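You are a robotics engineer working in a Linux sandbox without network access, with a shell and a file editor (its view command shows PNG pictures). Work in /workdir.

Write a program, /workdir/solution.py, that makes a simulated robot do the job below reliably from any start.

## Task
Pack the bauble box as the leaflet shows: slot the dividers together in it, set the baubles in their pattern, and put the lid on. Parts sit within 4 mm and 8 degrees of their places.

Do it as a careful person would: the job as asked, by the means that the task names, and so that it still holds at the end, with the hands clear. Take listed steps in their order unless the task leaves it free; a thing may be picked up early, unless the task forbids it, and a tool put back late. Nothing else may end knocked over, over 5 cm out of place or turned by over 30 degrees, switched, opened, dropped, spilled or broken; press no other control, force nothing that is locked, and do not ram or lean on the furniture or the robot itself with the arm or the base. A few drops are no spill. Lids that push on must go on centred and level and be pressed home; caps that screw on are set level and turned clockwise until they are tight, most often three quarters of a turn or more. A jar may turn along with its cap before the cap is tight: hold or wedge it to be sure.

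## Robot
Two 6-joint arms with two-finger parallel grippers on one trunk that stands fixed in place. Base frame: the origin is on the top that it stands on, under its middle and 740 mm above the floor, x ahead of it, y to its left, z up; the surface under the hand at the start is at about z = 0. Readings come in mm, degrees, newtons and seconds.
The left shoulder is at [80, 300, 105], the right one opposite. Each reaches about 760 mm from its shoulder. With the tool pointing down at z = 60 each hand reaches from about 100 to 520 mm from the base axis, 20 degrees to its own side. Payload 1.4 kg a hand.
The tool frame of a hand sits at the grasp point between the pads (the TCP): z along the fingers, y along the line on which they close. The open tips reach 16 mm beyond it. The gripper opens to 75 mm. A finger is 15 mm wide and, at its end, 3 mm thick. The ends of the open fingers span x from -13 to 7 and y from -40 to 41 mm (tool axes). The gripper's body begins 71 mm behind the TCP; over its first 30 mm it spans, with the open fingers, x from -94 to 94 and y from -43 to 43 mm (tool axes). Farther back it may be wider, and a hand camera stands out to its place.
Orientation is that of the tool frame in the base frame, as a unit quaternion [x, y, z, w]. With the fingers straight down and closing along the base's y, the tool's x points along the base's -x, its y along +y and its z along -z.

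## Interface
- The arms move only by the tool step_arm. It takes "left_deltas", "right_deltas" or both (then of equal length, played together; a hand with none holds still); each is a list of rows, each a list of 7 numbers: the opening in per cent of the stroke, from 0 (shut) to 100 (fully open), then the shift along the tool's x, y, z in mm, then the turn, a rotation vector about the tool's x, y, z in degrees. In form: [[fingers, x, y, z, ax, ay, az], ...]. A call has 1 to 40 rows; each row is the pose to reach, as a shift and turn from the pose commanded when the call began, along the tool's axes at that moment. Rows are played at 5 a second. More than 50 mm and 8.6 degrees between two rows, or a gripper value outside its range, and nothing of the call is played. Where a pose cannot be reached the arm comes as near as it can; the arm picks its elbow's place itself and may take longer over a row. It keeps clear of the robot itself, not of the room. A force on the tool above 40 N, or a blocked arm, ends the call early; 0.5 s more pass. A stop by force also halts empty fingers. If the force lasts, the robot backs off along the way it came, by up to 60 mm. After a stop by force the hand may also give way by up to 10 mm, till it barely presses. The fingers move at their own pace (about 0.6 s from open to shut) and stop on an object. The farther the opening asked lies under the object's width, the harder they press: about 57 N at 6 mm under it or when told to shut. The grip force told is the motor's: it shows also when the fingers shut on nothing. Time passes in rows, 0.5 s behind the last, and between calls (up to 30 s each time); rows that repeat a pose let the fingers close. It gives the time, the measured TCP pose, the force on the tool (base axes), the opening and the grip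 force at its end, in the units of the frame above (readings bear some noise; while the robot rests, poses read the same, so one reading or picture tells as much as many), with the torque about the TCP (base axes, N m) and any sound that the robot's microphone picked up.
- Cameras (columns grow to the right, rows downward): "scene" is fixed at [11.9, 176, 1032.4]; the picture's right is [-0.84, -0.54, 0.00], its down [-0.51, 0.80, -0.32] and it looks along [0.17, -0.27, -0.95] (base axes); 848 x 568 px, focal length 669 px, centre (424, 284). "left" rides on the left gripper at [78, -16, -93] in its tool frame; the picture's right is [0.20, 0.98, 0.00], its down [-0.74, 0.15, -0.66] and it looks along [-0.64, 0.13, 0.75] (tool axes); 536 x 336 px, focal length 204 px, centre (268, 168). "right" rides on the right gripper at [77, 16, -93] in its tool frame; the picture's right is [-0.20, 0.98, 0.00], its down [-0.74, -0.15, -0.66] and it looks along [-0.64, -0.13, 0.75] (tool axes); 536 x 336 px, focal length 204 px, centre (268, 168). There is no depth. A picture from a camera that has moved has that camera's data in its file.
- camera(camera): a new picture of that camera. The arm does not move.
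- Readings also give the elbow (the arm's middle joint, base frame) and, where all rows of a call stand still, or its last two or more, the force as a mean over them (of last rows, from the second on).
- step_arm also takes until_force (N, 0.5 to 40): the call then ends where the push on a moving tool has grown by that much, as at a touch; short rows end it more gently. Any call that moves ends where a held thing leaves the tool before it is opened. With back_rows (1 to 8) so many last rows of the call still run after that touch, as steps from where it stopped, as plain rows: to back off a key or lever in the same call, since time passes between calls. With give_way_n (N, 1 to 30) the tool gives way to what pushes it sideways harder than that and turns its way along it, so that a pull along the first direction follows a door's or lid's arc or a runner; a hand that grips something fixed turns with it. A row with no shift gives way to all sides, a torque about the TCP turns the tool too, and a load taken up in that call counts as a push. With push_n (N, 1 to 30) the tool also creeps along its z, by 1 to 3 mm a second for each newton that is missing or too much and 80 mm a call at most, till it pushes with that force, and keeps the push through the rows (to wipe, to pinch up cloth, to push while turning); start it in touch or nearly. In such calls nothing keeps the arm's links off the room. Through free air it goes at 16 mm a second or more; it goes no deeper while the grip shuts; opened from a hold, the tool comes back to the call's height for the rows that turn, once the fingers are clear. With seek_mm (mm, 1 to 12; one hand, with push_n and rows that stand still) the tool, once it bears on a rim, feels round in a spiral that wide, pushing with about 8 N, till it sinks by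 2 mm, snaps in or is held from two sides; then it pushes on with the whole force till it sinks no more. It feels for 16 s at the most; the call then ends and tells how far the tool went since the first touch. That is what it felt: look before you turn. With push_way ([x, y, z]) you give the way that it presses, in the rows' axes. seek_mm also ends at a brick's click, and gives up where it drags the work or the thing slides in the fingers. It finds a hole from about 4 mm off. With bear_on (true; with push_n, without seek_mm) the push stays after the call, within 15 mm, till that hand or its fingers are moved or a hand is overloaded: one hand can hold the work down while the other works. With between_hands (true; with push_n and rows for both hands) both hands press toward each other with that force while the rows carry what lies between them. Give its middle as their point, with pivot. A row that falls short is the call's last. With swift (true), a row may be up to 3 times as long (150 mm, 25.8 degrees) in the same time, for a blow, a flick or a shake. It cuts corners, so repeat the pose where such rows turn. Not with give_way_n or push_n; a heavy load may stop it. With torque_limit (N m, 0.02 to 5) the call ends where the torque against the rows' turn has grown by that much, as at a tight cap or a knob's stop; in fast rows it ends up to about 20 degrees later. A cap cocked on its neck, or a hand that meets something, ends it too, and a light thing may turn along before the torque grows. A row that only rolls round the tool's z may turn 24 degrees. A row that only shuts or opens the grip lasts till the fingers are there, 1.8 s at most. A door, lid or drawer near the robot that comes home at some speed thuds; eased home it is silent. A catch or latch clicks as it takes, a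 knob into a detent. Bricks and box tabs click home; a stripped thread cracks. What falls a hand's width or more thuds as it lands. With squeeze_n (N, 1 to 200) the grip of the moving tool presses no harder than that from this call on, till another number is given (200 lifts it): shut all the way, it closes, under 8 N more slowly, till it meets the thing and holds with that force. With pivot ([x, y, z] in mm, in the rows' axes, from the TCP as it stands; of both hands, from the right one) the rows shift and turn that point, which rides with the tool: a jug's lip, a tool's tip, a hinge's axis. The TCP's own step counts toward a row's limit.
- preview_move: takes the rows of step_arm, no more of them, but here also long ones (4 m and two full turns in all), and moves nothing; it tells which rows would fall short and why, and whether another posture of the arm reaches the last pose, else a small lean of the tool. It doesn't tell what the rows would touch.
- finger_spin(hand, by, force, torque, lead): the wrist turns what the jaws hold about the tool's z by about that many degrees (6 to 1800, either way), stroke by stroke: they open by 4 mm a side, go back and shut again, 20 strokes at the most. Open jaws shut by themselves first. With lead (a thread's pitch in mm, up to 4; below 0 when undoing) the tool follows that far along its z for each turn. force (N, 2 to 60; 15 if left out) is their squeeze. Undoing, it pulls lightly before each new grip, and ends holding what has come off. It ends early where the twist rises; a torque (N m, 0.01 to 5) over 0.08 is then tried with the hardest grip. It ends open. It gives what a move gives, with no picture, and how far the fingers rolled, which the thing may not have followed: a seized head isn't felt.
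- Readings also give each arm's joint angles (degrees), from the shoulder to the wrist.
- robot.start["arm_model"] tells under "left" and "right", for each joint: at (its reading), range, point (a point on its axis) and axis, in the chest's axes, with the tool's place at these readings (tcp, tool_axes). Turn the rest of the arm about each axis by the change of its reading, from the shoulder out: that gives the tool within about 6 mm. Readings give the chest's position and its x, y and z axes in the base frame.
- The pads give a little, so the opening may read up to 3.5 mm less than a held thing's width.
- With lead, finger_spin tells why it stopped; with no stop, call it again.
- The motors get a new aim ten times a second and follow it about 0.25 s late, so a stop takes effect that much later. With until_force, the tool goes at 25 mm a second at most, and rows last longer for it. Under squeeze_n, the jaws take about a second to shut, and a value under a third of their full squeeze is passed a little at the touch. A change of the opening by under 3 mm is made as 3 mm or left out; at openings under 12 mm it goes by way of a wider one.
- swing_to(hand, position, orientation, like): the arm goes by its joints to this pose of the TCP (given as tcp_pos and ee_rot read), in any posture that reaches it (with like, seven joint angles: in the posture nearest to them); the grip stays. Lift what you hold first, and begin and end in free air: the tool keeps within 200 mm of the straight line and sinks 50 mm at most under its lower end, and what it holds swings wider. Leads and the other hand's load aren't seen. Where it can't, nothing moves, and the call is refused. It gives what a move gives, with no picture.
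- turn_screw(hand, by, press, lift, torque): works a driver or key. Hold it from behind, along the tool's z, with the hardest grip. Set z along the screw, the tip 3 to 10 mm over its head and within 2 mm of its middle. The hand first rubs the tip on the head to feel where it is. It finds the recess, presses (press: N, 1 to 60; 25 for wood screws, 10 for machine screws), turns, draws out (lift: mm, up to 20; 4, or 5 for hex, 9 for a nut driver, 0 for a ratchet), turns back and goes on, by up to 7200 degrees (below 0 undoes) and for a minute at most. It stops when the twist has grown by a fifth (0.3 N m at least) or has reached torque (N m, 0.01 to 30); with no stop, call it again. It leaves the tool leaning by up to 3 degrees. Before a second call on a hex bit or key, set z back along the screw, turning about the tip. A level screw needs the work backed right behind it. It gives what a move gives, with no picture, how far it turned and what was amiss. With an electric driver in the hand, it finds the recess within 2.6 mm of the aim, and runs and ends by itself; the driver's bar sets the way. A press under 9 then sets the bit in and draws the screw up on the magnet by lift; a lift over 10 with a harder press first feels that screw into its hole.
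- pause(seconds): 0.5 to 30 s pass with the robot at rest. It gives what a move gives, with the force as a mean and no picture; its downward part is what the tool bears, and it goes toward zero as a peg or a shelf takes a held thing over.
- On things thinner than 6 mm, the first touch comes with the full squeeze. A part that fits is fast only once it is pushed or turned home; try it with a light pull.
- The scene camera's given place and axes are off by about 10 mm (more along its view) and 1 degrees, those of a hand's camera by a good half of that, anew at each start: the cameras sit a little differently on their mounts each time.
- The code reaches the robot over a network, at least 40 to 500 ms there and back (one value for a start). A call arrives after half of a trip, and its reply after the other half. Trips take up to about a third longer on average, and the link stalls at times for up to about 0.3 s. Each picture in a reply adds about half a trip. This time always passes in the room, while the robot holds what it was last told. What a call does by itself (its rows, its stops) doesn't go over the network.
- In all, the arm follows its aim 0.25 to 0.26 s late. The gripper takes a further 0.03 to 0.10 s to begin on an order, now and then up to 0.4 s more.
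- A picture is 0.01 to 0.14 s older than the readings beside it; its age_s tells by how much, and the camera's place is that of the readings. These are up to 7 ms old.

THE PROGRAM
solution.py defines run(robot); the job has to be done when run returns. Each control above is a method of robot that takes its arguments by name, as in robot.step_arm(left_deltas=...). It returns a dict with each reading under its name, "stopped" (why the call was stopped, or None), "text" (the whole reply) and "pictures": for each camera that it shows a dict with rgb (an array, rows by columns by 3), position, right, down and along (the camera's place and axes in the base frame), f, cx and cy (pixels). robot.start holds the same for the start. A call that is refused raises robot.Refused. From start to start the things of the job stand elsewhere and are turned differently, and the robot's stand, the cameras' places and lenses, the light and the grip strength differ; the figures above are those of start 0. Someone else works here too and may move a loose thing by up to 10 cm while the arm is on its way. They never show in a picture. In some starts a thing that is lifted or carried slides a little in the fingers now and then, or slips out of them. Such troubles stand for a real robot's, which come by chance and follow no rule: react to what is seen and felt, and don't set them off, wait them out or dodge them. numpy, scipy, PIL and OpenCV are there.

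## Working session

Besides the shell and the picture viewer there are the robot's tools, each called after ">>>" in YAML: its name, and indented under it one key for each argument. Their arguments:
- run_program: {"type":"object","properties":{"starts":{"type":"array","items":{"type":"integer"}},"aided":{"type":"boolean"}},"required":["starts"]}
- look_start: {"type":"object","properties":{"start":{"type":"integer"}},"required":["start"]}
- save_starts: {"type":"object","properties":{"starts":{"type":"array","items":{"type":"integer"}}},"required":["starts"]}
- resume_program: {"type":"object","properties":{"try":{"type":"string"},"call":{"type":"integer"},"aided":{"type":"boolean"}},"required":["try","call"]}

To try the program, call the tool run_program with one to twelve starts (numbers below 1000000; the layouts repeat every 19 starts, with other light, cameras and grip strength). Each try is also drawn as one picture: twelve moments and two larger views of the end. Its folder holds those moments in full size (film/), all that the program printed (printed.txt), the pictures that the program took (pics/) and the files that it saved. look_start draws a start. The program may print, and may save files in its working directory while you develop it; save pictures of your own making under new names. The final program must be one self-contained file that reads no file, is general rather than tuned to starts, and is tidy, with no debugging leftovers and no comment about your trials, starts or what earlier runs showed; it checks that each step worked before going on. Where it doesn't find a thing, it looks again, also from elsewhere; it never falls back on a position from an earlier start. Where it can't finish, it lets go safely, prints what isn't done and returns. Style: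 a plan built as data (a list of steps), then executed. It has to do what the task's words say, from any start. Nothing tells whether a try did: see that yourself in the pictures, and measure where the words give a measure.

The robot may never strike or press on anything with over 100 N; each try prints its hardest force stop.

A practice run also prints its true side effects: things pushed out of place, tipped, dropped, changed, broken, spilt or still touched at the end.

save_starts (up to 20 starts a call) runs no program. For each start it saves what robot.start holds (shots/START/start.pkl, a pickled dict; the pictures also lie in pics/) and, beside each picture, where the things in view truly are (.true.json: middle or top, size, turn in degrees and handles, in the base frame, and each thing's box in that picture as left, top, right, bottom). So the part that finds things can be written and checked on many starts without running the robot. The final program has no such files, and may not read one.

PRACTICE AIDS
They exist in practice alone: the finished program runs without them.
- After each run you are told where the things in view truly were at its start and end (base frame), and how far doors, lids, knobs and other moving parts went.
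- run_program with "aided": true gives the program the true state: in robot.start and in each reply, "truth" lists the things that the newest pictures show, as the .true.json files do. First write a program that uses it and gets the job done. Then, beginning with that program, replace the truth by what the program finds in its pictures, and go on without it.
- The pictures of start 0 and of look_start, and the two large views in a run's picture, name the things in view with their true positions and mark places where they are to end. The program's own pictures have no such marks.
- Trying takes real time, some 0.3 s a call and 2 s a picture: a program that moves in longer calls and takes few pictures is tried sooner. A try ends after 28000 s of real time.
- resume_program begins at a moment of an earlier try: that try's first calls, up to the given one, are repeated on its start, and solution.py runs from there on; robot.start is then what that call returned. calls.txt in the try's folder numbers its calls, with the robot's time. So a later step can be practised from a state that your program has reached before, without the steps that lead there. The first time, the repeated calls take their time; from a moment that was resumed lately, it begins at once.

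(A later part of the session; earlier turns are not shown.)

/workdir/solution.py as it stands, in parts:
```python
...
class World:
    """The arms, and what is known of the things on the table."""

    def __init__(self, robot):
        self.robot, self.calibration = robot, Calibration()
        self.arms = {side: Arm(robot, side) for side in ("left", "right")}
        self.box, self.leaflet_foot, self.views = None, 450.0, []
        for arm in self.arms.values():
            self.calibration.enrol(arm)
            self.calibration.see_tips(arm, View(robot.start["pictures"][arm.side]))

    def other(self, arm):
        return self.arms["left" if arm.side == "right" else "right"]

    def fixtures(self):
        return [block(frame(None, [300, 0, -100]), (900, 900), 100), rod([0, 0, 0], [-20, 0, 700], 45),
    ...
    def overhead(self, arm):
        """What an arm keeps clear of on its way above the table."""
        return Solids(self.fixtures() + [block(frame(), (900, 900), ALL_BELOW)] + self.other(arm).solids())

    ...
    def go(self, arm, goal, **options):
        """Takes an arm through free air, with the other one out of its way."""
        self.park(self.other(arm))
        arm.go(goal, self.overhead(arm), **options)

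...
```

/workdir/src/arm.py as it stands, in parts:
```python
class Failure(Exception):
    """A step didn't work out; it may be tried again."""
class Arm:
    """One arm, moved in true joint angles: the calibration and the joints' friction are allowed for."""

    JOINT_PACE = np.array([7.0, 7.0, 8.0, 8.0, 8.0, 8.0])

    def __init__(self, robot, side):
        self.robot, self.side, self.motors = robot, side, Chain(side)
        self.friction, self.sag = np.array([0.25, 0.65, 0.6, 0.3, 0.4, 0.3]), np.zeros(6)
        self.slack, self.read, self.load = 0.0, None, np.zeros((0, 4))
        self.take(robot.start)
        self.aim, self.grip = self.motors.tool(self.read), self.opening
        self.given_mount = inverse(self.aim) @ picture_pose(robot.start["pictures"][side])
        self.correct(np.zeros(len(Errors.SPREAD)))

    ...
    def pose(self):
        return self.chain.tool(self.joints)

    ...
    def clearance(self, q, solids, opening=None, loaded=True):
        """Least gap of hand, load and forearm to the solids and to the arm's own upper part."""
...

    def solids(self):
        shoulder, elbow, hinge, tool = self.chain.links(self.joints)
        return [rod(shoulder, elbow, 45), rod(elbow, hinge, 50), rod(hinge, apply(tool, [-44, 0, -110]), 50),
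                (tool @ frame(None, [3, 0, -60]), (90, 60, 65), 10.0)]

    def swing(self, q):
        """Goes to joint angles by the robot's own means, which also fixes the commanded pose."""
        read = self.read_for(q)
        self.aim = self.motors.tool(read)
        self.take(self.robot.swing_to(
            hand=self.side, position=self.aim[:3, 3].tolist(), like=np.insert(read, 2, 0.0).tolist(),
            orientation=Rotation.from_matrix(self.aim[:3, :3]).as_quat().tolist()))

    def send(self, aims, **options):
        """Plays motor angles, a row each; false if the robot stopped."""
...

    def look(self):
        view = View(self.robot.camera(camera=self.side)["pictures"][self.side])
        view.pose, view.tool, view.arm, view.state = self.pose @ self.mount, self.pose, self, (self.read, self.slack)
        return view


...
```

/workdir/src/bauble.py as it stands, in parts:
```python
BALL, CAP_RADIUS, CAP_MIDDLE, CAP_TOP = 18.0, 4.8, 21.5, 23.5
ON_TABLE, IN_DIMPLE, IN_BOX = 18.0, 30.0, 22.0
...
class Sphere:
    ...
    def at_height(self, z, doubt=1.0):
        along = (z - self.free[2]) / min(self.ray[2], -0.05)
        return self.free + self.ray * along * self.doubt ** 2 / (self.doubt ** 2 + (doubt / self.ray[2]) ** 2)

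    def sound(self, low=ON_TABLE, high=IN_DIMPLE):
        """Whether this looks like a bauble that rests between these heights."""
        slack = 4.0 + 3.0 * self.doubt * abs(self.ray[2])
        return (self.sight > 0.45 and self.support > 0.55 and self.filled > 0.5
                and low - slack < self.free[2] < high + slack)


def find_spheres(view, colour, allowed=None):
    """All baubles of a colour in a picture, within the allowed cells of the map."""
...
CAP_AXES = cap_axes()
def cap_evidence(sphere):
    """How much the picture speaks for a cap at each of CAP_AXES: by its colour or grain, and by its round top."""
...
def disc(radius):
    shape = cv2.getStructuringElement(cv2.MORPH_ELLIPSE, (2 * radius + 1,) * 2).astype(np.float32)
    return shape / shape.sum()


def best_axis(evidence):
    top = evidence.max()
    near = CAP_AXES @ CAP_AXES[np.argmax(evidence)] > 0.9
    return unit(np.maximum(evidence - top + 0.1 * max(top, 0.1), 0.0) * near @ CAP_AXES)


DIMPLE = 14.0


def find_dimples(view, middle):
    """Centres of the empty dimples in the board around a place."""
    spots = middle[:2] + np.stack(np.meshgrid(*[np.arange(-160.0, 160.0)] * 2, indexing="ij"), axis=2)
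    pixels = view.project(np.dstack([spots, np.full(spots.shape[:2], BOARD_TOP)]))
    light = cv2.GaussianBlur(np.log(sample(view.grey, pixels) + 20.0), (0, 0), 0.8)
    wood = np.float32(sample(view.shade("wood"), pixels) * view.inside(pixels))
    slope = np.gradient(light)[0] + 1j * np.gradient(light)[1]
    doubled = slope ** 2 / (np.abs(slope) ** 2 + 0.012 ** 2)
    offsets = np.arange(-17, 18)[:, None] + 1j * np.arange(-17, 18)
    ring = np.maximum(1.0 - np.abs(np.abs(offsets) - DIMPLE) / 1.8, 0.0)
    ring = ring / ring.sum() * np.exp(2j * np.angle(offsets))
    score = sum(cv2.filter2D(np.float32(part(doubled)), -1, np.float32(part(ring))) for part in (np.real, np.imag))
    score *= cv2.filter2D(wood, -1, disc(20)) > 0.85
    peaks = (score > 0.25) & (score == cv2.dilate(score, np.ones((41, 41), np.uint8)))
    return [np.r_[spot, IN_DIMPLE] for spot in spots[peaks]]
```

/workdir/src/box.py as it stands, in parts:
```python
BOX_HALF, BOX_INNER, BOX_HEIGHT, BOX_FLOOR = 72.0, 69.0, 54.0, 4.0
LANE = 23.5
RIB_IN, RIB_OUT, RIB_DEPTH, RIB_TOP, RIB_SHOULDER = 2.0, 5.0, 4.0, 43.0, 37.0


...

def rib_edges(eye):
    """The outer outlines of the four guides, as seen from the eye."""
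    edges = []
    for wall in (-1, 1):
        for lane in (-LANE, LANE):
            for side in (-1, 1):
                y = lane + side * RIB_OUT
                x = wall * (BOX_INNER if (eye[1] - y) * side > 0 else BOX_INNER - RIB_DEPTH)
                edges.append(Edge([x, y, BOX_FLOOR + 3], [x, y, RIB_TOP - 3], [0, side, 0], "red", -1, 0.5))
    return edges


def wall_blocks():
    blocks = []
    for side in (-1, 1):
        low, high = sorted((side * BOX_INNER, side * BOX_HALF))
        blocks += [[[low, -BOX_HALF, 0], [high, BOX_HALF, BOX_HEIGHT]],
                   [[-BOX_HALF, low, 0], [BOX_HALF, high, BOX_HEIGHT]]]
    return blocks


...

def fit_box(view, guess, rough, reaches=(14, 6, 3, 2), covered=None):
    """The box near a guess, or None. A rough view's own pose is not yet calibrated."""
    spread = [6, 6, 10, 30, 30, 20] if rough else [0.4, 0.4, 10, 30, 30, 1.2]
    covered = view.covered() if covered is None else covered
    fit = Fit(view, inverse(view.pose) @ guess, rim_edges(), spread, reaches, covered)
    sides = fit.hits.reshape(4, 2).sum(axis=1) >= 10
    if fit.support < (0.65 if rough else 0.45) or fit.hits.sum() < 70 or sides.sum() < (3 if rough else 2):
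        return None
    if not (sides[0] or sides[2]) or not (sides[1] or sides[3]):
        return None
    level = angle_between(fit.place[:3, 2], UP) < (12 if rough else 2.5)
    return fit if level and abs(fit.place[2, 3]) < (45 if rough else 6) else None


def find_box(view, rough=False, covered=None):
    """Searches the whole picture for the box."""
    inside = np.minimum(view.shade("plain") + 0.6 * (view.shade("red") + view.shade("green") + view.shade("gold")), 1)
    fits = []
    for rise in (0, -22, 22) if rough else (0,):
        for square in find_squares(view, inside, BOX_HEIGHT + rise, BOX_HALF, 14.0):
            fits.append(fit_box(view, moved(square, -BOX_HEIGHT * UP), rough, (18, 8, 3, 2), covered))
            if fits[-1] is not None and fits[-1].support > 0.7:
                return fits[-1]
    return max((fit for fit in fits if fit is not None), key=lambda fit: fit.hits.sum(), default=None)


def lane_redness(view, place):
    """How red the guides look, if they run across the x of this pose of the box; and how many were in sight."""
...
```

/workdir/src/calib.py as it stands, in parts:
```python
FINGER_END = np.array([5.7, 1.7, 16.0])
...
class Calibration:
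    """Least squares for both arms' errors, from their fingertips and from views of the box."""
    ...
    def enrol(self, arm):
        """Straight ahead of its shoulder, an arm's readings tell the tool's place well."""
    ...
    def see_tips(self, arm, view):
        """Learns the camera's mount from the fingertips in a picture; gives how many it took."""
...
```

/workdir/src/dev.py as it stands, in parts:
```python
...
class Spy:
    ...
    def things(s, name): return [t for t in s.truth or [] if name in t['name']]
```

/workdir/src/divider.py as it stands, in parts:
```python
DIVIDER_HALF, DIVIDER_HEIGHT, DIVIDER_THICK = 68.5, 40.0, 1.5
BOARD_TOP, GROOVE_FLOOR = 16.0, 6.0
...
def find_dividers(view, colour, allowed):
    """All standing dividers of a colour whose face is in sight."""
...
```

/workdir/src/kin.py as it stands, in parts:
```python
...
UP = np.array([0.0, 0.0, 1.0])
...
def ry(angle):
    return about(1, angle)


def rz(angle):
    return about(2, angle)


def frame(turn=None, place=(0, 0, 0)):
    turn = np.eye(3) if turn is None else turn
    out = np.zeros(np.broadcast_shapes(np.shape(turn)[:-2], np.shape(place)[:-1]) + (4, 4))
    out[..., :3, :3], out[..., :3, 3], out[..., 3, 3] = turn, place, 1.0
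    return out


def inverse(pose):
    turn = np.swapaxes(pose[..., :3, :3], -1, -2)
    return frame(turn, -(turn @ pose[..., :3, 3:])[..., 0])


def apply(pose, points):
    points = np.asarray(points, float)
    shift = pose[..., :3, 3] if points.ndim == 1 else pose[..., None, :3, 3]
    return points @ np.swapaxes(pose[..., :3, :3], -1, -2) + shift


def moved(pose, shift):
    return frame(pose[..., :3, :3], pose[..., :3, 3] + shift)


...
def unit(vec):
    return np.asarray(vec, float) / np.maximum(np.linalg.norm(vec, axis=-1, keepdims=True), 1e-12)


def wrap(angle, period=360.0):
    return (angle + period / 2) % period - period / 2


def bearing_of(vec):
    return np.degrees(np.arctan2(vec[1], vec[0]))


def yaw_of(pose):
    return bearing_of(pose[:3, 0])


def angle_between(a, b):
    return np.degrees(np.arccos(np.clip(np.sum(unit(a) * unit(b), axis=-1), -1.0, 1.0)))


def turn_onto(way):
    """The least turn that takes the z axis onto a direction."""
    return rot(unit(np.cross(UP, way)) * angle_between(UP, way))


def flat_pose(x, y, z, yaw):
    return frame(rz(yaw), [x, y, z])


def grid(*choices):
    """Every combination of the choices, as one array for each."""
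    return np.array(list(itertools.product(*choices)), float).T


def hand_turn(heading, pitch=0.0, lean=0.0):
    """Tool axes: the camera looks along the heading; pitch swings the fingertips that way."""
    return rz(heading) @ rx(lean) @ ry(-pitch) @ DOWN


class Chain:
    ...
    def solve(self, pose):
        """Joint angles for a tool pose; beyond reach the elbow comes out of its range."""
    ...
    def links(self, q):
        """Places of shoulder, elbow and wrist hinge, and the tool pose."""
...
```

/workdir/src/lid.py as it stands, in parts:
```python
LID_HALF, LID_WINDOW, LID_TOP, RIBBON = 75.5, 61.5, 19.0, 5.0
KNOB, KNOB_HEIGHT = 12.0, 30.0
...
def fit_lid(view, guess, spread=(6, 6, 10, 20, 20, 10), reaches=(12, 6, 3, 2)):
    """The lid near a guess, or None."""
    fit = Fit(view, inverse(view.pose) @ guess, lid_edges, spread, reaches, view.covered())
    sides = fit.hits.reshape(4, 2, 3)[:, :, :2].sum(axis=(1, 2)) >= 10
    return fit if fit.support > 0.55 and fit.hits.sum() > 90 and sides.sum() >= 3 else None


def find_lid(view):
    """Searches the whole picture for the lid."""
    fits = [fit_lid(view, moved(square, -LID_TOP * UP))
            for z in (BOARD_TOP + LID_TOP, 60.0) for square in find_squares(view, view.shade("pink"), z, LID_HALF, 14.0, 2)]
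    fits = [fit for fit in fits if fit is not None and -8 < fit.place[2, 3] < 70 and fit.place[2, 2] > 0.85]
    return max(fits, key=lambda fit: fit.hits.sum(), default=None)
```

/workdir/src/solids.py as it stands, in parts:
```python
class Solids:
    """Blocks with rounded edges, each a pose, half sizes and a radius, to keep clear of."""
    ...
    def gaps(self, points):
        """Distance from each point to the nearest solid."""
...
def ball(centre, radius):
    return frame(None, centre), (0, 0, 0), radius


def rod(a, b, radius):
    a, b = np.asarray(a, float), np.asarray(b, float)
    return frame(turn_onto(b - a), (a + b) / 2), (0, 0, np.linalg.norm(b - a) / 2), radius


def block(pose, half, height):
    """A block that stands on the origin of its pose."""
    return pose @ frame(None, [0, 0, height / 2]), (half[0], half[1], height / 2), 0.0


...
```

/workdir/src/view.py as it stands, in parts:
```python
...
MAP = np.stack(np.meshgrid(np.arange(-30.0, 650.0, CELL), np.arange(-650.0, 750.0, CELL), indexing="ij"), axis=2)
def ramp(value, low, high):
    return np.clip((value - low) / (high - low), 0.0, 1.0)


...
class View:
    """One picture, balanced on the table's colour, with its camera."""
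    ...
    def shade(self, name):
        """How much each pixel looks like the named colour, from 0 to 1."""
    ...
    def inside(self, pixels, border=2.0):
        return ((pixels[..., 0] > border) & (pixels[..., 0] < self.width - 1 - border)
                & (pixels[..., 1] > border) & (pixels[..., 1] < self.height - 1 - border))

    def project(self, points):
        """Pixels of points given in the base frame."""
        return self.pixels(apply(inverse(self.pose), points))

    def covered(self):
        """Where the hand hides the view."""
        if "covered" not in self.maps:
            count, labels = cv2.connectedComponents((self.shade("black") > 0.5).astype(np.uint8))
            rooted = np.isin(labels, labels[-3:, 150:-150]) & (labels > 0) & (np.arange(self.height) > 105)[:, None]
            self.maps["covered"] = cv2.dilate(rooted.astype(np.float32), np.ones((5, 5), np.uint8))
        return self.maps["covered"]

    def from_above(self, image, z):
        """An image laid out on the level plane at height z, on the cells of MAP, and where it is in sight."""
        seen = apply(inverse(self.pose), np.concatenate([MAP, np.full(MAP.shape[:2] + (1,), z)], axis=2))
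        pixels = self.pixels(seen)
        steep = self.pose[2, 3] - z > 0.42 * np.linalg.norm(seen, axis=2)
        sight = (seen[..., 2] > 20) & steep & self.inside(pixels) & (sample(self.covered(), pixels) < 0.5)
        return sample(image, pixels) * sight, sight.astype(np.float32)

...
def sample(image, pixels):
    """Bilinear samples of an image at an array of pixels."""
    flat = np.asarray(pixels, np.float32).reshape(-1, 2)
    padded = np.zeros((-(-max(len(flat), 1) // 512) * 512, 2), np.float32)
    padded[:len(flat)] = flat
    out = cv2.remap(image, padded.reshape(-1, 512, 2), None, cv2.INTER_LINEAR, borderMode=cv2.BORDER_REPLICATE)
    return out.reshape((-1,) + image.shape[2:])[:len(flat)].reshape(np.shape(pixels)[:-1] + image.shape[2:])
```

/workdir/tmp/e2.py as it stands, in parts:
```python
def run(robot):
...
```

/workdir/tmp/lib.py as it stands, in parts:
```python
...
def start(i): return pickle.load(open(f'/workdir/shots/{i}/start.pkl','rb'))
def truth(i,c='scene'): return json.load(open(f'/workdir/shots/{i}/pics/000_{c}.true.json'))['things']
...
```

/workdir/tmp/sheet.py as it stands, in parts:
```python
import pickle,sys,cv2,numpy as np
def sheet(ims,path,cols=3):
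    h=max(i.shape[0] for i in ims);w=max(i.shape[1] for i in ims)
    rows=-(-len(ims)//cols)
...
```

View /workdir/start0/pics/000_scene.png

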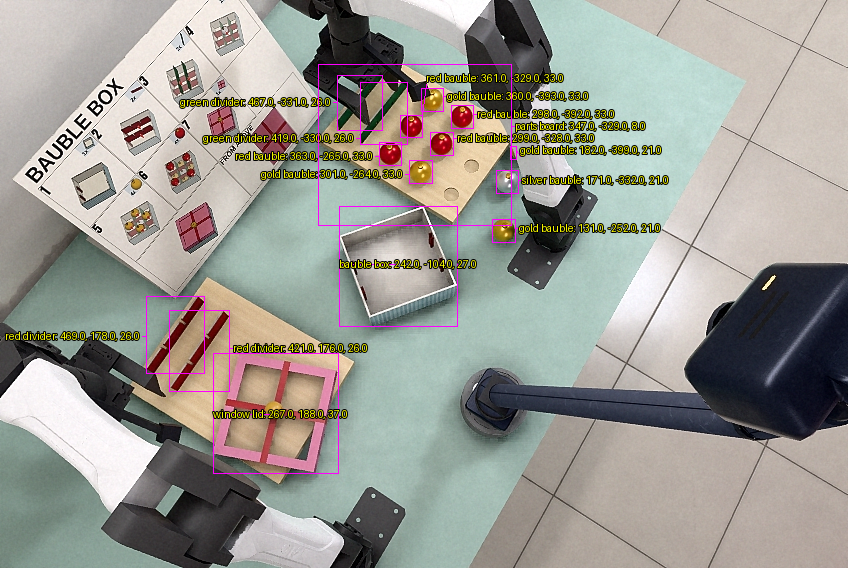

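View /workdir/tmp/leaf0.png

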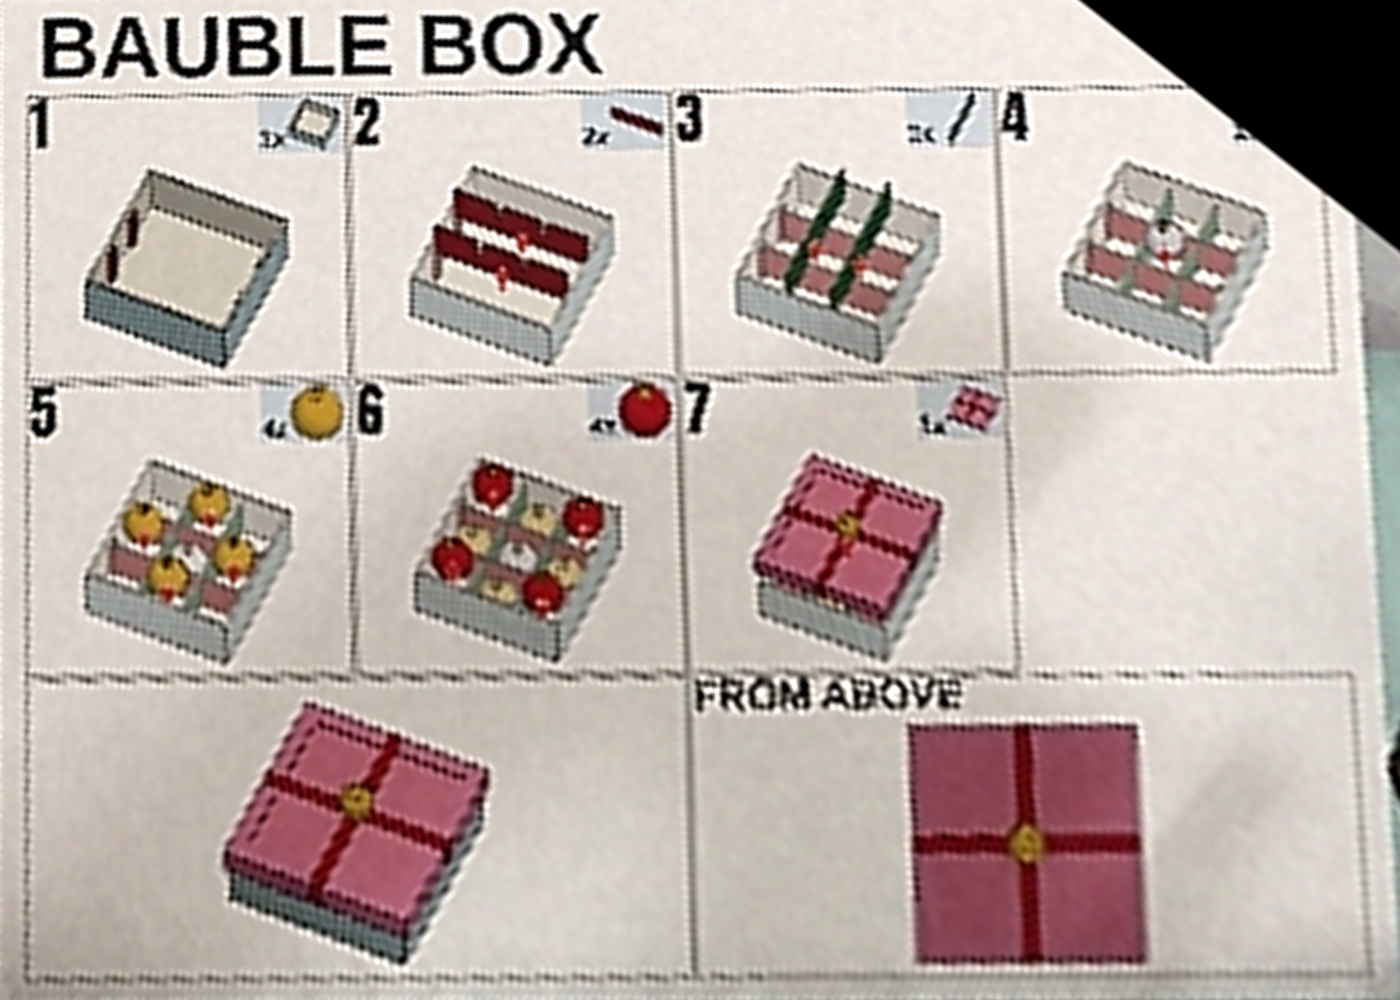

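```bash
cd /workdir && cat > tmp/t30.py <<'E'
from lib import *
for i in range(19):
    T=truth(i)+truth(i,'left')+truth(i,'right')
    seen={}
    for t in T:
        if 'divider' in t['name'] or 'lid' in t['name'] or 'board' in t['name'] or 'leaf' in t['name']: seen[(t['name'],tuple(t['centre']))]=t
    print(i,' '.join(f"{n.split()[0][:3]}{n.split()[-1][0]}({c[0]:.0f},{c[1]:.0f},{c[2]:.0f}|{t['yaw']:.0f},{t['tilt']:.0f})" for (n,c),t in sorted(seen.items())))
print(start(0).keys()); print(start(0)['text'])
E
python3 tmp/t30.py
```

```text
0 gred(419,-330,26|-91,0) gred(467,-331,26|-91,0) parb(347,-329,8|-91,0) redd(421,176,26|-87,0) redd(469,178,26|-87,0) winl(267,188,37|-67,0)
1 gred(417,-105,26|-92,0) gred(465,-107,26|-92,0) parb(330,393,8|-90,0) redd(402,393,26|-90,0) redd(450,392,26|-90,0) winl(272,457,37|-36,0)
2 boxl(613,208,133|-89,0) gred(418,-50,26|-87,0) gred(466,-47,26|-87,0) redd(415,497,26|-91,0) redd(463,496,26|-91,0) winl(276,543,37|51,0)
3 boxl(615,70,133|-90,0) gred(432,-168,26|-89,0) gred(480,-167,26|-89,0) parb(323,303,8|-92,0) parb(360,-169,8|-89,0) redd(395,301,26|-92,0) redd(443,300,26|-92,0) winl(277,398,37|-132,0)
4 gred(421,-56,26|-90,0) gred(469,-56,26|-90,0) parb(358,466,8|-89,0) redd(430,467,26|-89,0) redd(478,467,26|-89,0) winl(274,470,37|-176,0)
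5 gred(412,-220,26|-90,0) gred(460,-220,26|-90,0) parb(344,296,8|-91,0) redd(416,294,26|-91,0) redd(464,293,26|-91,0) winl(267,263,37|86,1)
6 gred(412,-20,26|-90,0) gred(460,-20,26|-90,0) parb(351,461,8|-86,0) redd(423,467,26|-86,0) redd(470,470,26|-86,0) winl(309,369,37|-83,0)
7 gred(412,-120,26|-90,0) gred(460,-120,26|-90,0) parb(345,388,8|-93,0) redd(417,384,26|-93,0) redd(465,381,26|-93,0) winl(261,338,37|110,1)
8 gred(412,-120,26|-90,0) gred(460,-120,26|-90,0) parb(335,368,8|-93,0) redd(407,364,26|-93,0) redd(455,361,26|-93,0) winl(267,396,37|-150,0)
9 gred(418,-111,26|-90,0) gred(466,-111,26|-90,0) parb(345,391,8|-78,0) redd(415,405,26|-78,0) redd(462,415,26|-78,0) winl(282,474,37|161,0)
10 boxl(559,151,133|-90,0) gred(362,-120,26|-90,0) gred(410,-120,26|-90,0) parb(291,389,8|-84,0) redd(363,397,26|-84,0) redd(411,402,26|-84,0) winl(240,384,37|-84,0)
11 gred(412,-220,26|-90,0) gred(460,-220,26|-90,0) parb(331,301,8|-100,0) redd(402,289,26|-100,0) redd(449,280,26|-100,0) winl(288,366,37|113,0)
12 gred(412,-120,26|-90,0) gred(460,-120,26|-90,0) parb(339,365,8|-90,0) redd(411,365,26|-90,0) redd(459,365,26|-90,0) winl(274,456,37|8,0)
13 gred(421,-59,26|-89,0) gred(469,-58,26|-89,0) parb(357,466,8|-87,0) redd(429,470,26|-87,0) redd(477,473,26|-87,0) winl(269,558,33|-75,7)
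14 gred(416,-51,26|-89,0) gred(464,-51,26|-89,0) parb(354,468,8|-92,0) redd(426,465,26|-92,0) redd(474,463,26|-92,0) winl(285,560,34|161,7)
15 gred(422,-117,26|-92,0) gred(470,-119,26|-92,0) parb(335,366,8|-76,0) redd(405,382,26|-76,0) redd(452,394,26|-76,0) winl(265,344,37|33,0)
16 boxl(566,179,133|-90,0) gred(376,-93,26|-88,0) gred(424,-92,26|-88,0) parb(302,400,8|-92,0) redd(374,398,26|-92,0) redd(421,396,26|-92,0) winl(218,404,37|-167,0)
17 gred(412,-120,26|-90,0) gred(460,-120,26|-90,0) parb(354,381,8|-87,0) redd(426,385,26|-87,0) redd(473,387,26|-87,0) winl(285,461,36|-131,9)
18 gred(362,-70,26|-90,0) gred(410,-70,26|-90,0) parb(294,406,8|-88,0) redd(366,408,26|-88,0) redd(414,410,26|-88,0) winl(253,371,37|-174,0)
dict_keys(['stopped', 'text', 't', 'left_tcp_pos', 'left_ee_rot', 'left_force', 'left_torque', 'left_opening', 'left_grasp_force', 'left_joint angles', 'left_elbow', 'right_tcp_pos', 'right_ee_rot', 'right_force', 'right_torque', 'right_opening', 'right_grasp_force', 'right_joint angles', 'right_elbow', 'chest position', 'chest axes', 'pictures', 'arm_model'])
t: 0.0
left_tcp_pos: [395.9, 295.0, 114.7]
left_ee_rot: [-0.001, 1.0, -0.004, -0.01]
left_force: [-0.4, 0.5, -0.1]
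left_torque: [-0.02, 0.0, 0.0]
left_opening: 75.0
left_grasp_force: 0.1
left_joint angles: [0.5, 25.3, 0.0, 76.1, 79.8, 89.5, 0.6]
left_elbow: [193.0, 298.9, 344.0]
right_tcp_pos: [396.5, -295.2, 121.1]
right_ee_rot: [0.001, 1.0, 0.004, -0.015]
right_force: [0.3, 0.8, -0.6]
right_torque: [-0.04, -0.03, -0.01]
right_opening: 75.0
right_grasp_force: 0.2
right_joint angles: [0.5, 26.0, 0.0, 73.7, 82.0, 89.5, 0.6]
right_elbow: [196.0, -299.1, 341.9]
chest position: [0.0, 0.2, 104.9]
chest axes: [[1.0, 0.0, 0.0], [0.0, 1.0, 0.0], [0.0, 0.0, 1.0]]
```

```bash
cd /workdir && python3 - <<'E'
import re
p='src/view.py'; s=open(p).read()
s=s.replace('''    def from_above(self, image, z):''','''    def hide(self, points):
        """Counts what lies behind a convex thing, given by its corners, as hidden too."""
        outline = cv2.convexHull(np.int32(np.clip(self.project(points), -2000, 2000)))
        cv2.polylines(cv2.fillConvexPoly(self.covered(), outline, 1.0), [outline], True, 1.0, 5)

    def clear(self, pixels):
        return self.inside(pixels) & (sample(self.covered(), pixels) < 0.5)

    def from_above(self, image, z):''')
s=s.replace("steep & self.inside(pixels) & (sample(self.covered(), pixels) < 0.5)","steep & self.clear(pixels)")
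open(p,'w').write(s)
for p in ('src/bauble.py','src/box.py'):
    s=open(p).read()
    s=re.sub(r"view\.inside\((\w+)\) & \(sample\(view\.covered\(\), \1\) < 0\.5\)",r"view.clear(\1)",s)
    open(p,'w').write(s)
p='src/box.py'; s=open(p).read()
a=s.index('def rib_edges'); b=s.index('def wall_blocks')
s=s[:a]+s[b:]
s=s.replace("RIB_IN, RIB_OUT, RIB_DEPTH, RIB_TOP, RIB_SHOULDER = 2.0, 5.0, 4.0, 43.0, 37.0\n","")
s=s.replace("reaches=(14, 6, 3, 2), covered=None):","reaches=(14, 6, 3, 2)):").replace("    covered = view.covered() if covered is None else covered\n","").replace("spread, reaches, covered)","spread, reaches, view.covered())")
s=s.replace("rough=False, covered=None):","rough=False):").replace("(18, 8, 3, 2), covered))","(18, 8, 3, 2)))")
open(p,'w').write(s)
p='src/bauble.py'; s=open(p).read()
a=s.index('\n\nDIMPLE = 14.0')
s=s[:a]+'''

DIMPLE = 14.0


def empty_dimple(view, guess):
    """The centre of a bauble in the dimple near the guess, if that is seen and is empty; else None."""
    spots = guess[:2] + np.stack(np.meshgrid(*[np.arange(-30.0, 31.0)] * 2, indexing="ij"), axis=2)
    pixels = view.project(np.dstack([spots, np.full(spots.shape[:2], BOARD_TOP)]))
    light = cv2.GaussianBlur(np.log(sample(view.grey, pixels) + 20.0), (0, 0), 0.8)
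    wood = np.float32(sample(view.shade("wood"), pixels) * view.clear(pixels))
    slope = np.gradient(light)[0] + 1j * np.gradient(light)[1]
    doubled = slope ** 2 / (np.abs(slope) ** 2 + 0.012 ** 2)
    offsets = np.arange(-17, 18)[:, None] + 1j * np.arange(-17, 18)
    ring = np.maximum(1.0 - np.abs(np.abs(offsets) - DIMPLE) / 1.8, 0.0)
    ring = ring / ring.sum() * np.exp(2j * np.angle(offsets))
    score = sum(cv2.filter2D(np.float32(part(doubled)), -1, np.float32(part(ring))) for part in (np.real, np.imag))
    score *= (cv2.filter2D(wood, -1, disc(17)) > 0.8) & (np.linalg.norm(spots - guess[:2], axis=2) < 6)
    return np.r_[spots[score == score.max()][0], IN_DIMPLE] if score.max() > 0.22 else None
'''
open(p,'w').write(s)
E
cat > src/things.py <<'E'


class Thing:
    """A part of the job at the pose where it was last seen. A hold is a tool pose in the part's own frame."""

    def __init__(self, colour, pose, doubt=0.0):
        self.colour, self.pose, self.doubt, self.eyes = colour, pose, doubt, []

    @property
    def place(self):
        return self.pose[:3, 3]

    def merge(self, other):
        """Takes in another sighting of the same part."""
        shifted = np.linalg.norm(other.place - self.place) > 3.0 + 2.0 * (self.doubt + other.doubt)
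        if shifted or other.doubt < 1.3 * self.doubt:
            self.pose, self.doubt = other.pose, other.doubt
        return shifted

    def lift(self, pose):
        """How far the part has to rise from a pose to pass over everything."""
        return ALL_BELOW + 4.0 - (apply(pose, self.COVER[:, :3])[..., 2] - self.COVER[:, 3]).min(axis=-1)

    def missing(self, view, solids):
        """Whether the picture shows its place without it."""
        spots, eye = apply(self.pose, self.SPOTS), view.pose[:3, 3]
        pixels = view.project(spots)
        sight = view.clear(pixels) & (solids.gaps(np.linspace(spots, eye, 40)[1:]) > 0).all(axis=0)
        near = np.linalg.norm(self.place - eye) < 400
        return near and sight.mean() > 0.6 and sample(view.shade(self.colour), pixels)[sight].mean() < 0.12


class Divider(Thing):
    NAME, OPEN, RELEASE, SQUEEZE, WIDTHS = "divider", 30.0, 14.0, 200, (0.6, 6.0)
    SAME = frame(rz([0.0, 180.0]))
    COVER = np.array([[x, 0, z, 6] for x in np.linspace(-63, 63, 7) for z in (6, 34)], float)
    CORNERS = grid((-DIVIDER_HALF, DIVIDER_HALF), (-DIVIDER_THICK, DIVIDER_THICK), (0, DIVIDER_HEIGHT)).T
    SPOTS = grid((-55, -40, -8, 8, 40, 55), (0,), (22, 30)).T

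    @classmethod
    def find(cls, view, colour, allowed):
        return [cls(colour, levelled(fit.place, GROOVE_FLOOR), np.linalg.norm(fit.pose[:3, 3]) / 200)
                for fit in find_dividers(view, colour, allowed)]

    def solids(self):
        return [block(self.pose, (DIVIDER_HALF, DIVIDER_THICK), DIVIDER_HEIGHT)]

    def sights(self):
        return np.array([unit(side * 0.6 * self.pose[:3, 1] - UP) for side in (-1, 1)])

    @staticmethod
    def holds():
        """Holds by the top edge, and their costs: the camera should have the near end in sight."""
        pitch, along = grid(range(-25, 51, 5), range(-12, 13, 4))
        turn = hand_turn(0 * pitch, pitch)
        holds = frame(turn, np.c_[along, 0 * along, 23 + 0 * along] - turn @ [1.0, 0.0, 16.0])
        near_end = apply(inverse(holds), [-DIVIDER_HALF, 0, 25])[:, 0]
        return holds, np.abs(pitch - 8) / 8 + 5 * ramp(near_end, 58, 72)


class Bauble(Thing):
    NAME, OPEN, RELEASE, SQUEEZE, WIDTHS = "bauble", 22.0, 18.0, 12, (5.0, 13.0)
    SAME = frame(rz(np.arange(0.0, 360.0, 10.0)))
    COVER = np.array([[0, 0, 0, BALL]], float)
    CORNERS = (BALL + 1) * unit(grid(*[(-1, -0.4, 0.4, 1)] * 3).T)
    SPOTS = grid(*[(-7, 7)] * 3).T

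    def __init__(self, sphere):
        super().__init__(sphere.colour, frame(None, sphere.centre), sphere.doubt / 2)
        self.sphere, self.evidence = sphere, np.zeros(len(CAP_AXES))

    @classmethod
    def find(cls, view, colour, allowed):
        return [cls(sphere) for sphere in find_spheres(view, colour, allowed)]

    @property
    def axis(self):
        return self.pose[:3, 2]

    def merge(self, other):
        turn = self.pose[:3, :3]
        if super().merge(other):
            self.evidence, self.eyes = np.zeros(len(CAP_AXES)), []
        self.pose = frame(turn, self.place)

    def study(self, sphere):
        """Takes in a close sighting, and with it where the cap points."""
        self.merge(Bauble(sphere))
        self.evidence = self.evidence + cap_evidence(sphere)
        self.eyes.append(sphere.ray)
        axis = best_axis(self.evidence)
        self.pose = frame(turn_onto(axis if angle_between(axis, UP) > 14.0 else UP), sphere.centre)

    def solids(self):
        return [ball(self.place, BALL), ball(self.place + 19.5 * self.axis, 6.0)]

    def sights(self):
        return -UP[None]

    @staticmethod
    def holds():
        """Holds by the cap, with the fingers' corners down on the ball, and their costs."""
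        pitch = np.arange(10.0, 56.0, 5.0)
        back = np.interp(pitch, [0, 10, 22, 35, 45, 55], [5.1, 4.5, 2.7, 0.6, -0.8, -2.0])
        turn = hand_turn(0 * pitch, pitch)
        holds = frame(turn, np.c_[-back, 0 * back, 17.0 + 0 * back] - turn @ (FINGER_END * [1, 0, 1]))
        return holds, ((pitch - 20) / 12) ** 2


class Lid(Thing):
    NAME, OPEN, RELEASE, SQUEEZE, WIDTHS = "lid", 44.0, 36.0, 40, (18.0, 27.0)
    SAME = frame(rz([0.0, 90.0, 180.0, 270.0]))
    COVER = np.array([[x, y, 10, 10] for x in np.linspace(-67, 67, 5) for y in np.linspace(-67, 67, 5)], float)
    CORNERS = np.array([[x, y, KNOB_HEIGHT + z] for x, y, z in KNOB * grid(*[(-1, 1)] * 3).T])
    SPOTS = apply(SAME, [[68, y, LID_TOP] for y in (-50, -25, 25, 50)]).reshape(-1, 3)

    @classmethod
    def find(cls, view, colour, allowed):
        fit = find_lid(view)
        return [] if fit is None else [cls(colour, fit.place, np.linalg.norm(fit.pose[:3, 3]) / 200)]

    def solids(self):
        return [block(self.pose, (LID_HALF, LID_HALF), LID_TOP), ball(apply(self.pose, KNOB_HEIGHT * UP), KNOB)]

    def sights(self):
        return -UP[None]

    @staticmethod
    def holds():
        """Holds by the knob, and their costs."""
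        heading, pitch = grid(range(0, 90, 10), range(0, 41, 5))
        turn = hand_turn(heading, pitch)
        return frame(turn, KNOB_HEIGHT * UP - turn @ [0.0, 0.0, 8.0]), pitch / 6
E
cat > src/plan.py <<'E'


ALL_BELOW = 64.0


def viewpoints(arm, target, solids, distances, rays, leans=(-20, 0, 20)):
    """Joint angles from which the camera has the target in view, with the way and the distance that it looks."""
    bearing = bearing_of(target - arm.chain.base)
    turn, pitch, lean, distance, ray = grid(range(-120, 121, 20), range(-20, 41, 10), leans, distances, rays)
    axes = hand_turn(bearing + turn, pitch, lean)
    sight = np.c_[-np.sin(np.radians(ray)), 0 * ray, np.cos(np.radians(ray))]
    reach = arm.mount[:3, 3] + distance[:, None] * sight
    q = arm.chain.solve(frame(axes, target - (axes @ reach[..., None])[..., 0]))
    sight = (axes @ sight[..., None])[..., 0]
    keep = (arm.margin(q) > 3.0) & (angle_between(sight, -UP) < 62.0)
    if keep.any():
        keep[keep] = arm.clearance(q[keep], solids) > 8.0
    return q[keep], sight[keep], distance[keep]


def travel(start, q):
    """About how many seconds the way between joint angles takes."""
    turns = np.abs(q - start)
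    return np.maximum((turns / Arm.JOINT_PACE).max(axis=-1), (turns[..., 0] + turns[..., 5]) / 10) / 5


def effort(arm, poses, lifts, solids, opening):
    """The cost of working at each tool pose, coming down on it from so far above; infinite where that can't be done."""
    flat, lifts = poses.reshape(-1, 4, 4), np.broadcast_to(lifts, poses.shape[:-2]).reshape(-1, 1)
    q = np.array([arm.chain.solve(moved(flat, share * lifts * UP)) for share in (0.0, 0.25, 1.0)])
    margin, cost = arm.margin(q).min(axis=0), np.full(len(flat), np.inf)
    keep = (margin > 1.5) & (flat[:, 2, 2] < -0.5) & (np.abs(flat[:, 2, 1]) < 0.5)
    if keep.any():
        gap = arm.clearance(q[:, keep], solids, opening, loaded=False).min(axis=0)
        strain = np.abs(q[0, keep, 4] - 90) / 15 + np.abs(q[0, keep, 5]) / 60 + 8 * ramp(-q[0, keep, 2], -70, -28) ** 2
        cost[keep] = np.where(gap > 0.0, 8 * ramp(-margin[keep], -10, 0) ** 2 + 20 * ramp(-gap, -7, 0) ** 2 + strain
                              + 12 * np.abs(flat[keep, 2, 1]), np.inf)
    return cost.reshape(poses.shape[:-2])
E
cat > src/world.py <<'E'


PARKED = np.array([-40.0, -15.0, 100.0, 70.0, 90.0, 0.0])
BOARD_HALF, BOARD_TO_GROOVES = (140.0, 105.0), 96.0
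DIMPLES = grid((14, -48, -110), (-64, 0, 64), (IN_DIMPLE,)).T
LOOKOUTS = [(330, 400), (320, -130), (170, -130), (380, -300), (280, 520), (400, 60), (200, -340), (170, 90),
            (400, 280), (120, -20), (170, 430), (330, -470), (380, 560), (60, -140), (60, 140), (200, -520), (170, 620)]


def levelled(pose, z=0.0):
    return flat_pose(pose[0, 3], pose[1, 3], z, yaw_of(pose))


class World:
    """The arms, and what is known of the things on the table."""

    def __init__(self, robot, parts):
        self.robot, self.calibration, self.parts = robot, Calibration(), parts
        self.arms = {side: Arm(robot, side) for side in ("left", "right")}
        self.box, self.lanes, self.boards, self.leaflet_foot = None, 0.0, {}, 450.0
        self.loose, self.packed, self.dimples, self.sights = [], {}, [], {}
        for arm in self.arms.values():
            self.calibration.enrol(arm)
            self.calibration.see_tips(arm, View(robot.start["pictures"][arm.side]))

    def other(self, arm):
        return self.arms["left" if arm.side == "right" else "right"]

    def fixtures(self):
        return [block(frame(None, [300, 0, -100]), (900, 900), 100), rod([0, 0, 0], [-20, 0, 700], 45),
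                block(frame(ry(18), [self.leaflet_foot + 10, 100, 0]), (10, 450), 290),
                rod([60, -300, 0], [60, -300, 110], 55), rod([60, 300, 0], [60, 300, 110], 55)]

    def overhead(self, arm):
        """What an arm keeps clear of on its way above the table."""
        return Solids(self.fixtures() + [block(frame(), (900, 900), ALL_BELOW)] + self.other(arm).solids())

    def around(self, without=None, extra=()):
        """What a hand keeps clear of down among the things."""
        items = self.fixtures() + [block(board, BOARD_HALF, BOARD_TOP) for board in self.boards.values()] + list(extra)
        items += [(self.box @ frame(None, (low + high) / 2), (high - low) / 2, 0.0) for low, high in np.array(wall_blocks())]
        for step, thing in self.packed.items():
            thing.pose = self.box @ step.place
        return Solids(items + [solid for thing in [*self.loose, *self.packed.values()] if thing is not without
                               for solid in thing.solids()])

    def rest_height(self, place):
        """How high the centre of a bauble lies that rests at a place."""
        if np.abs(apply(inverse(self.box), place)[:2]).max() < BOX_INNER:
            return IN_BOX
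        if any(np.linalg.norm(dimple[:2] - place[:2]) < 12 for dimple in self.dimples):
            return IN_DIMPLE
        on_board = any((np.abs(apply(inverse(board), place)[:2]) < BOARD_HALF).all() for board in self.boards.values())
        return BOARD_TOP + BALL if on_board else ON_TABLE

    def park(self, arm):
        if np.abs(arm.joints - PARKED).max() > 5.0:
            arm.go(PARKED, self.overhead(arm))

    def go(self, arm, goal, **options):
        """Takes an arm through free air, with the other one out of its way."""
        self.park(self.other(arm))
        arm.go(goal, self.overhead(arm), **options)

    def look_at(self, target, distances, sights=(-UP,), earlier=(), rays=(15, 24)):
        """Pictures a target along one of the sights, as nearly as may be, and not along the earlier ones."""
        busy, options = [arm for arm in self.arms.values() if len(arm.load)], []
        for arm in busy or self.arms.values():
            solids = Solids(self.fixtures() + [block(frame(), (900, 900), ALL_BELOW)] + self.other(arm).solids(PARKED))
            q, sight, distance = viewpoints(arm, target, solids, distances, rays)
            cost = 0.5 * angle_between(sight[:, None], np.array(sights)).min(axis=1) + 0.15 * distance
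            cost += 3.0 * (travel(arm.joints, q) + travel(self.other(arm).joints, PARKED))
            for old in earlier:
                cost += 1.2 * np.maximum(32.0 - angle_between(sight, old), 0.0)
            options += [(cost.min(), arm.side, q[np.argmin(cost)])] if len(q) else []
        if not options:
            raise Failure("no camera can get a view of that place")
        _, side, goal = min(options)
        self.go(self.arms[side], goal)
        view = self.arms[side].look()
        view.sight = unit(target - view.pose[:3, 3])
        return view

    def calibrate(self):
        """Learns both arms' errors from views of the box, and gives the views."""
        views = []
        for arm in self.arms.values():
            arm.swing(arm.joints)
        for arm in self.arms.values():
            self.park(self.other(arm))
            done, taken, lost = [], 0, self.box is None
            places = itertools.cycle([(320, 60), (300, 200), (300, -100), (200, 60), (400, 60)])
            for distance in (380, 200, 300, 220, 260, 200, 330, 240, 300, 200, 280, 340):
                target = np.r_[next(places), BOX_HEIGHT] if lost else self.box[:3, 3] + BOX_HEIGHT * UP
                q, sight, _ = viewpoints(arm, target, self.overhead(arm), [380] if lost else [distance, distance + 90], [20])
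                if not len(q):
                    continue
                novelty = np.min([np.linalg.norm((q - old) * [1, 1, 1, 0.7, 1, 0.4], axis=1) for old in done]
                                 + [np.full(len(q), 55.0)], axis=0)
                done.append(q[np.argmax(novelty - 0.6 * angle_between(sight, -UP) - 6.0 * travel(arm.joints, q))])
                self.go(arm, done[-1])
                views.append(arm.look())
                self.calibration.see_tips(arm, views[-1])
                fit = find_box(views[-1], rough=True)
                lost = fit is None and (self.box is None or not lost)
                if fit is not None:
                    taken += self.calibration.see_box(arm, fit)
                    self.box = levelled(arm.pose @ arm.mount @ fit.pose)
                if taken >= (3 if arm.side == "left" else 4):
                    break
            if taken < 2:
                raise Failure(f"the {arm.side} camera didn't find the box")
        for view in views:
            view.tool = view.arm.errors.tool(*view.state)
            view.pose = view.tool @ view.arm.mount
        return views

    def see_box(self, view, anywhere=True):
        """The box as this picture has it, or None; keeps track of its place and of the way that its guides run."""
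        fit = fit_box(view, self.box, False, (10, 5, 3, 2)) or (find_box(view) if anywhere else None)
        if fit is None:
            return None
        place = fit.place @ frame(rz(90.0 * np.round(wrap(yaw_of(self.box) - yaw_of(fit.place)) / 90.0)))
        if not self.packed:
            (red, seen), (other_red, other_seen) = (lane_redness(view, place @ frame(rz(turn))) for turn in (0, 90))
            self.lanes = min(self.lanes, 1.0) + red / (seen + 10.0) - other_red / (other_seen + 10.0)
            if self.lanes < 0.0:
                place, self.lanes = place @ frame(rz(90)), -self.lanes
        self.box = levelled(place)
        return place

    def look_at_box(self, spot=(0.0, 0.0, BOX_HEIGHT), distances=(200, 240, 290), sights=(-UP,), earlier=()):
        """A picture of a spot in the box, and the box as it has it. The sights are given in the box's axes."""
        earlier, wide = list(earlier), False
        for _ in range(6):
            target = apply(self.box, spot)
            view = self.look_at(target, (330, 390) if wide else distances, sights @ self.box[:3, :3].T, earlier)
            place = self.see_box(view)
            if place is not None and not wide and np.linalg.norm(apply(place, spot) - target) < 25.0:
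                return view, place
            wide, earlier = place is None, earlier + [view.sight] * (place is None)
        raise Failure("the box isn't to be seen")

    def wanted(self, kind, colour):
        """How many such parts are still to be packed."""
        return sum(step.kind is kind and step.colour == colour and step not in self.packed for step in self.parts)

    def known(self, kind, colour):
        return [thing for thing in self.loose if isinstance(thing, kind) and thing.colour == colour]

    def open_ground(self, view):
        """The cells of the map on which a loose part may be looked for in this picture."""
        spots = np.dstack([MAP, np.full(MAP.shape[:2], 24.0)])
        taken = self.fixtures()[1:] + [block(self.box, (BOX_HALF + 8,) * 2, 60)]
        taken += [ball(apply(lid.pose, 10 * UP), 45.0) for lid in self.known(Lid, "pink")]
        return (Solids(taken).gaps(spots) > 8.0) & (np.linalg.norm(spots - view.pose[:3, 3], axis=2) < 480)

    def note(self, view, kinds=(Lid, Divider, Bauble)):
        """Brings what is known of the loose parts up to date with a picture."""
        other = self.other(view.arm).solids(view.other_joints)
        self.loose = [thing for thing in self.loose if not thing.missing(view, self.around(thing, other))]
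        for kind, colour in dict.fromkeys((kind, step.colour) for kind in kinds for step in self.parts if step.kind is kind):
            for thing in kind.find(view, colour, self.open_ground(view)) if self.wanted(kind, colour) else ():
                if Solids(other).gaps(np.linspace(thing.place, view.pose[:3, 3], 20)).min() < 0:
                    continue
                if kind is Bauble:
                    thing.pose = frame(None, self.rested(thing.sphere).centre)
                same = [old for old in self.known(kind, colour) if kind is Lid or np.linalg.norm(old.place - thing.place) < 25]
                if same:
                    same[0].merge(thing)
                else:
                    self.loose.append(thing)
            if kind is Divider and not any(step.colour == colour for step in self.packed):
                self.place_board(colour)

    def rested(self, sphere):
        """Sets a sighted bauble down on what lies under it."""
        for _ in range(2):
            height = self.rest_height(sphere.centre)
            sphere.centre = sphere.at_height(height) if sphere.sound(height, height) else sphere.free
        return sphere

    def place_board(self, colour):
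        """Two dividers in their grooves tell where their board and its dimples are; the leaflet stands behind."""
        for first, second in itertools.combinations(self.known(Divider, colour), 2):
            if np.abs(np.abs(apply(inverse(first.pose), second.place)) - [0, 48, 0]).max() < 8:
                yaw = np.mean([wrap(yaw_of(divider.pose) + 90.0, 180.0) for divider in (first, second)])
                middle = flat_pose(*(first.place + second.place)[:2] / 2, 0.0, yaw)
                self.boards[colour] = middle @ frame(None, [-BOARD_TO_GROOVES, 0, 0])
                self.leaflet_foot = max(apply(board, [158.0, 0, 0])[0] for board in self.boards.values())
                if colour == "green":
                    self.dimples = list(apply(self.boards[colour], DIMPLES))

    def search(self, enough, lookouts=LOOKOUTS):
        """Looks over the table, from new places each time, until enough is known."""
        for spot in lookouts:
            if enough():
                return True
            earlier = self.sights.setdefault(spot, [])
            try:
                view = self.look_at(np.r_[spot, 20.0], (260, 300, 350), earlier=earlier[-3:], rays=(24, 32))
            except Failure:
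                continue
            earlier.append(view.sight)
            self.see_box(view, anywhere=False)
            self.note(view)
        return enough()

    def all_known(self):
        return all(len(self.known(step.kind, step.colour)) >= self.wanted(step.kind, step.colour) for step in self.parts)

    def survey(self):
        views = self.calibrate()
        for view in views:
            self.see_box(view)
        for kinds in ((Lid, Divider), (Bauble,)):
            for view in views:
                self.note(view, kinds)
        self.search(self.all_known)
E
python3 - <<'E'
p='/workdir/src/arm.py'; s=open(p).read()
s=s.replace('''    def solids(self):
        shoulder, elbow, hinge, tool = self.chain.links(self.joints)''','''    def solids(self, q=None):
        shoulder, elbow, hinge, tool = self.chain.links(self.joints if q is None else q)''')
s=s.replace('''    def look(self):''','''    def yielding(self, force):
        """How far the motors' aims must lie beyond the joints for the tool to push with a force."""
        places = self.chain.tool(self.joints + np.vstack([np.zeros(6), 0.01 * np.eye(6)]))[:, :3, 3]
        return np.degrees(np.degrees((places[1:] - places[0]) / 10.0) @ force / self.STIFFNESS)

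    def press(self, force, rows=2):
        """Pushes down with about so many newtons, and eases off again."""
        here, beyond = self.read + self.sag, self.yielding(-force * UP)
        done = self.send([here + share * beyond for share in [0.25, 0.5, 0.75] + [1.0] * rows])
        lowest = self.pose
        self.send([self.read + self.sag + share * beyond for share in (0.5 * done, 0.0)])
        return lowest

    def look(self):''')
s=s.replace('''8.0, 8.0, 8.0])
''','''8.0, 8.0, 8.0])
    STIFFNESS = np.array([80.0, 80.0, 80.0, 40.0, 20.0, 20.0])
''',1)
s=s.replace("self, (self.read, self.slack)\n","self, (self.read, self.slack)\n        view.other_joints = self.fellow.joints\n")
open(p,'w').write(s)
p='/workdir/src/world.py'; s=open(p).read()
s=s.replace('''            self.calibration.enrol(arm)
''','''            arm.fellow = self.arms["left" if arm.side == "right" else "right"]
            self.calibration.enrol(arm)
''')
s=s.replace('''    def other(self, arm):
        return self.arms["left" if arm.side == "right" else "right"]

''','').replace("self.other(arm)","arm.fellow").replace("self.other(view.arm)","view.arm.fellow")
open(p,'w').write(s)
E
echo "kin.py view.py fit.py box.py tips.py calib.py bauble.py divider.py lid.py solids.py arm.py plan.py things.py world.py hands.py job.py" > src/ORDER
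```

```text
(no output)
```

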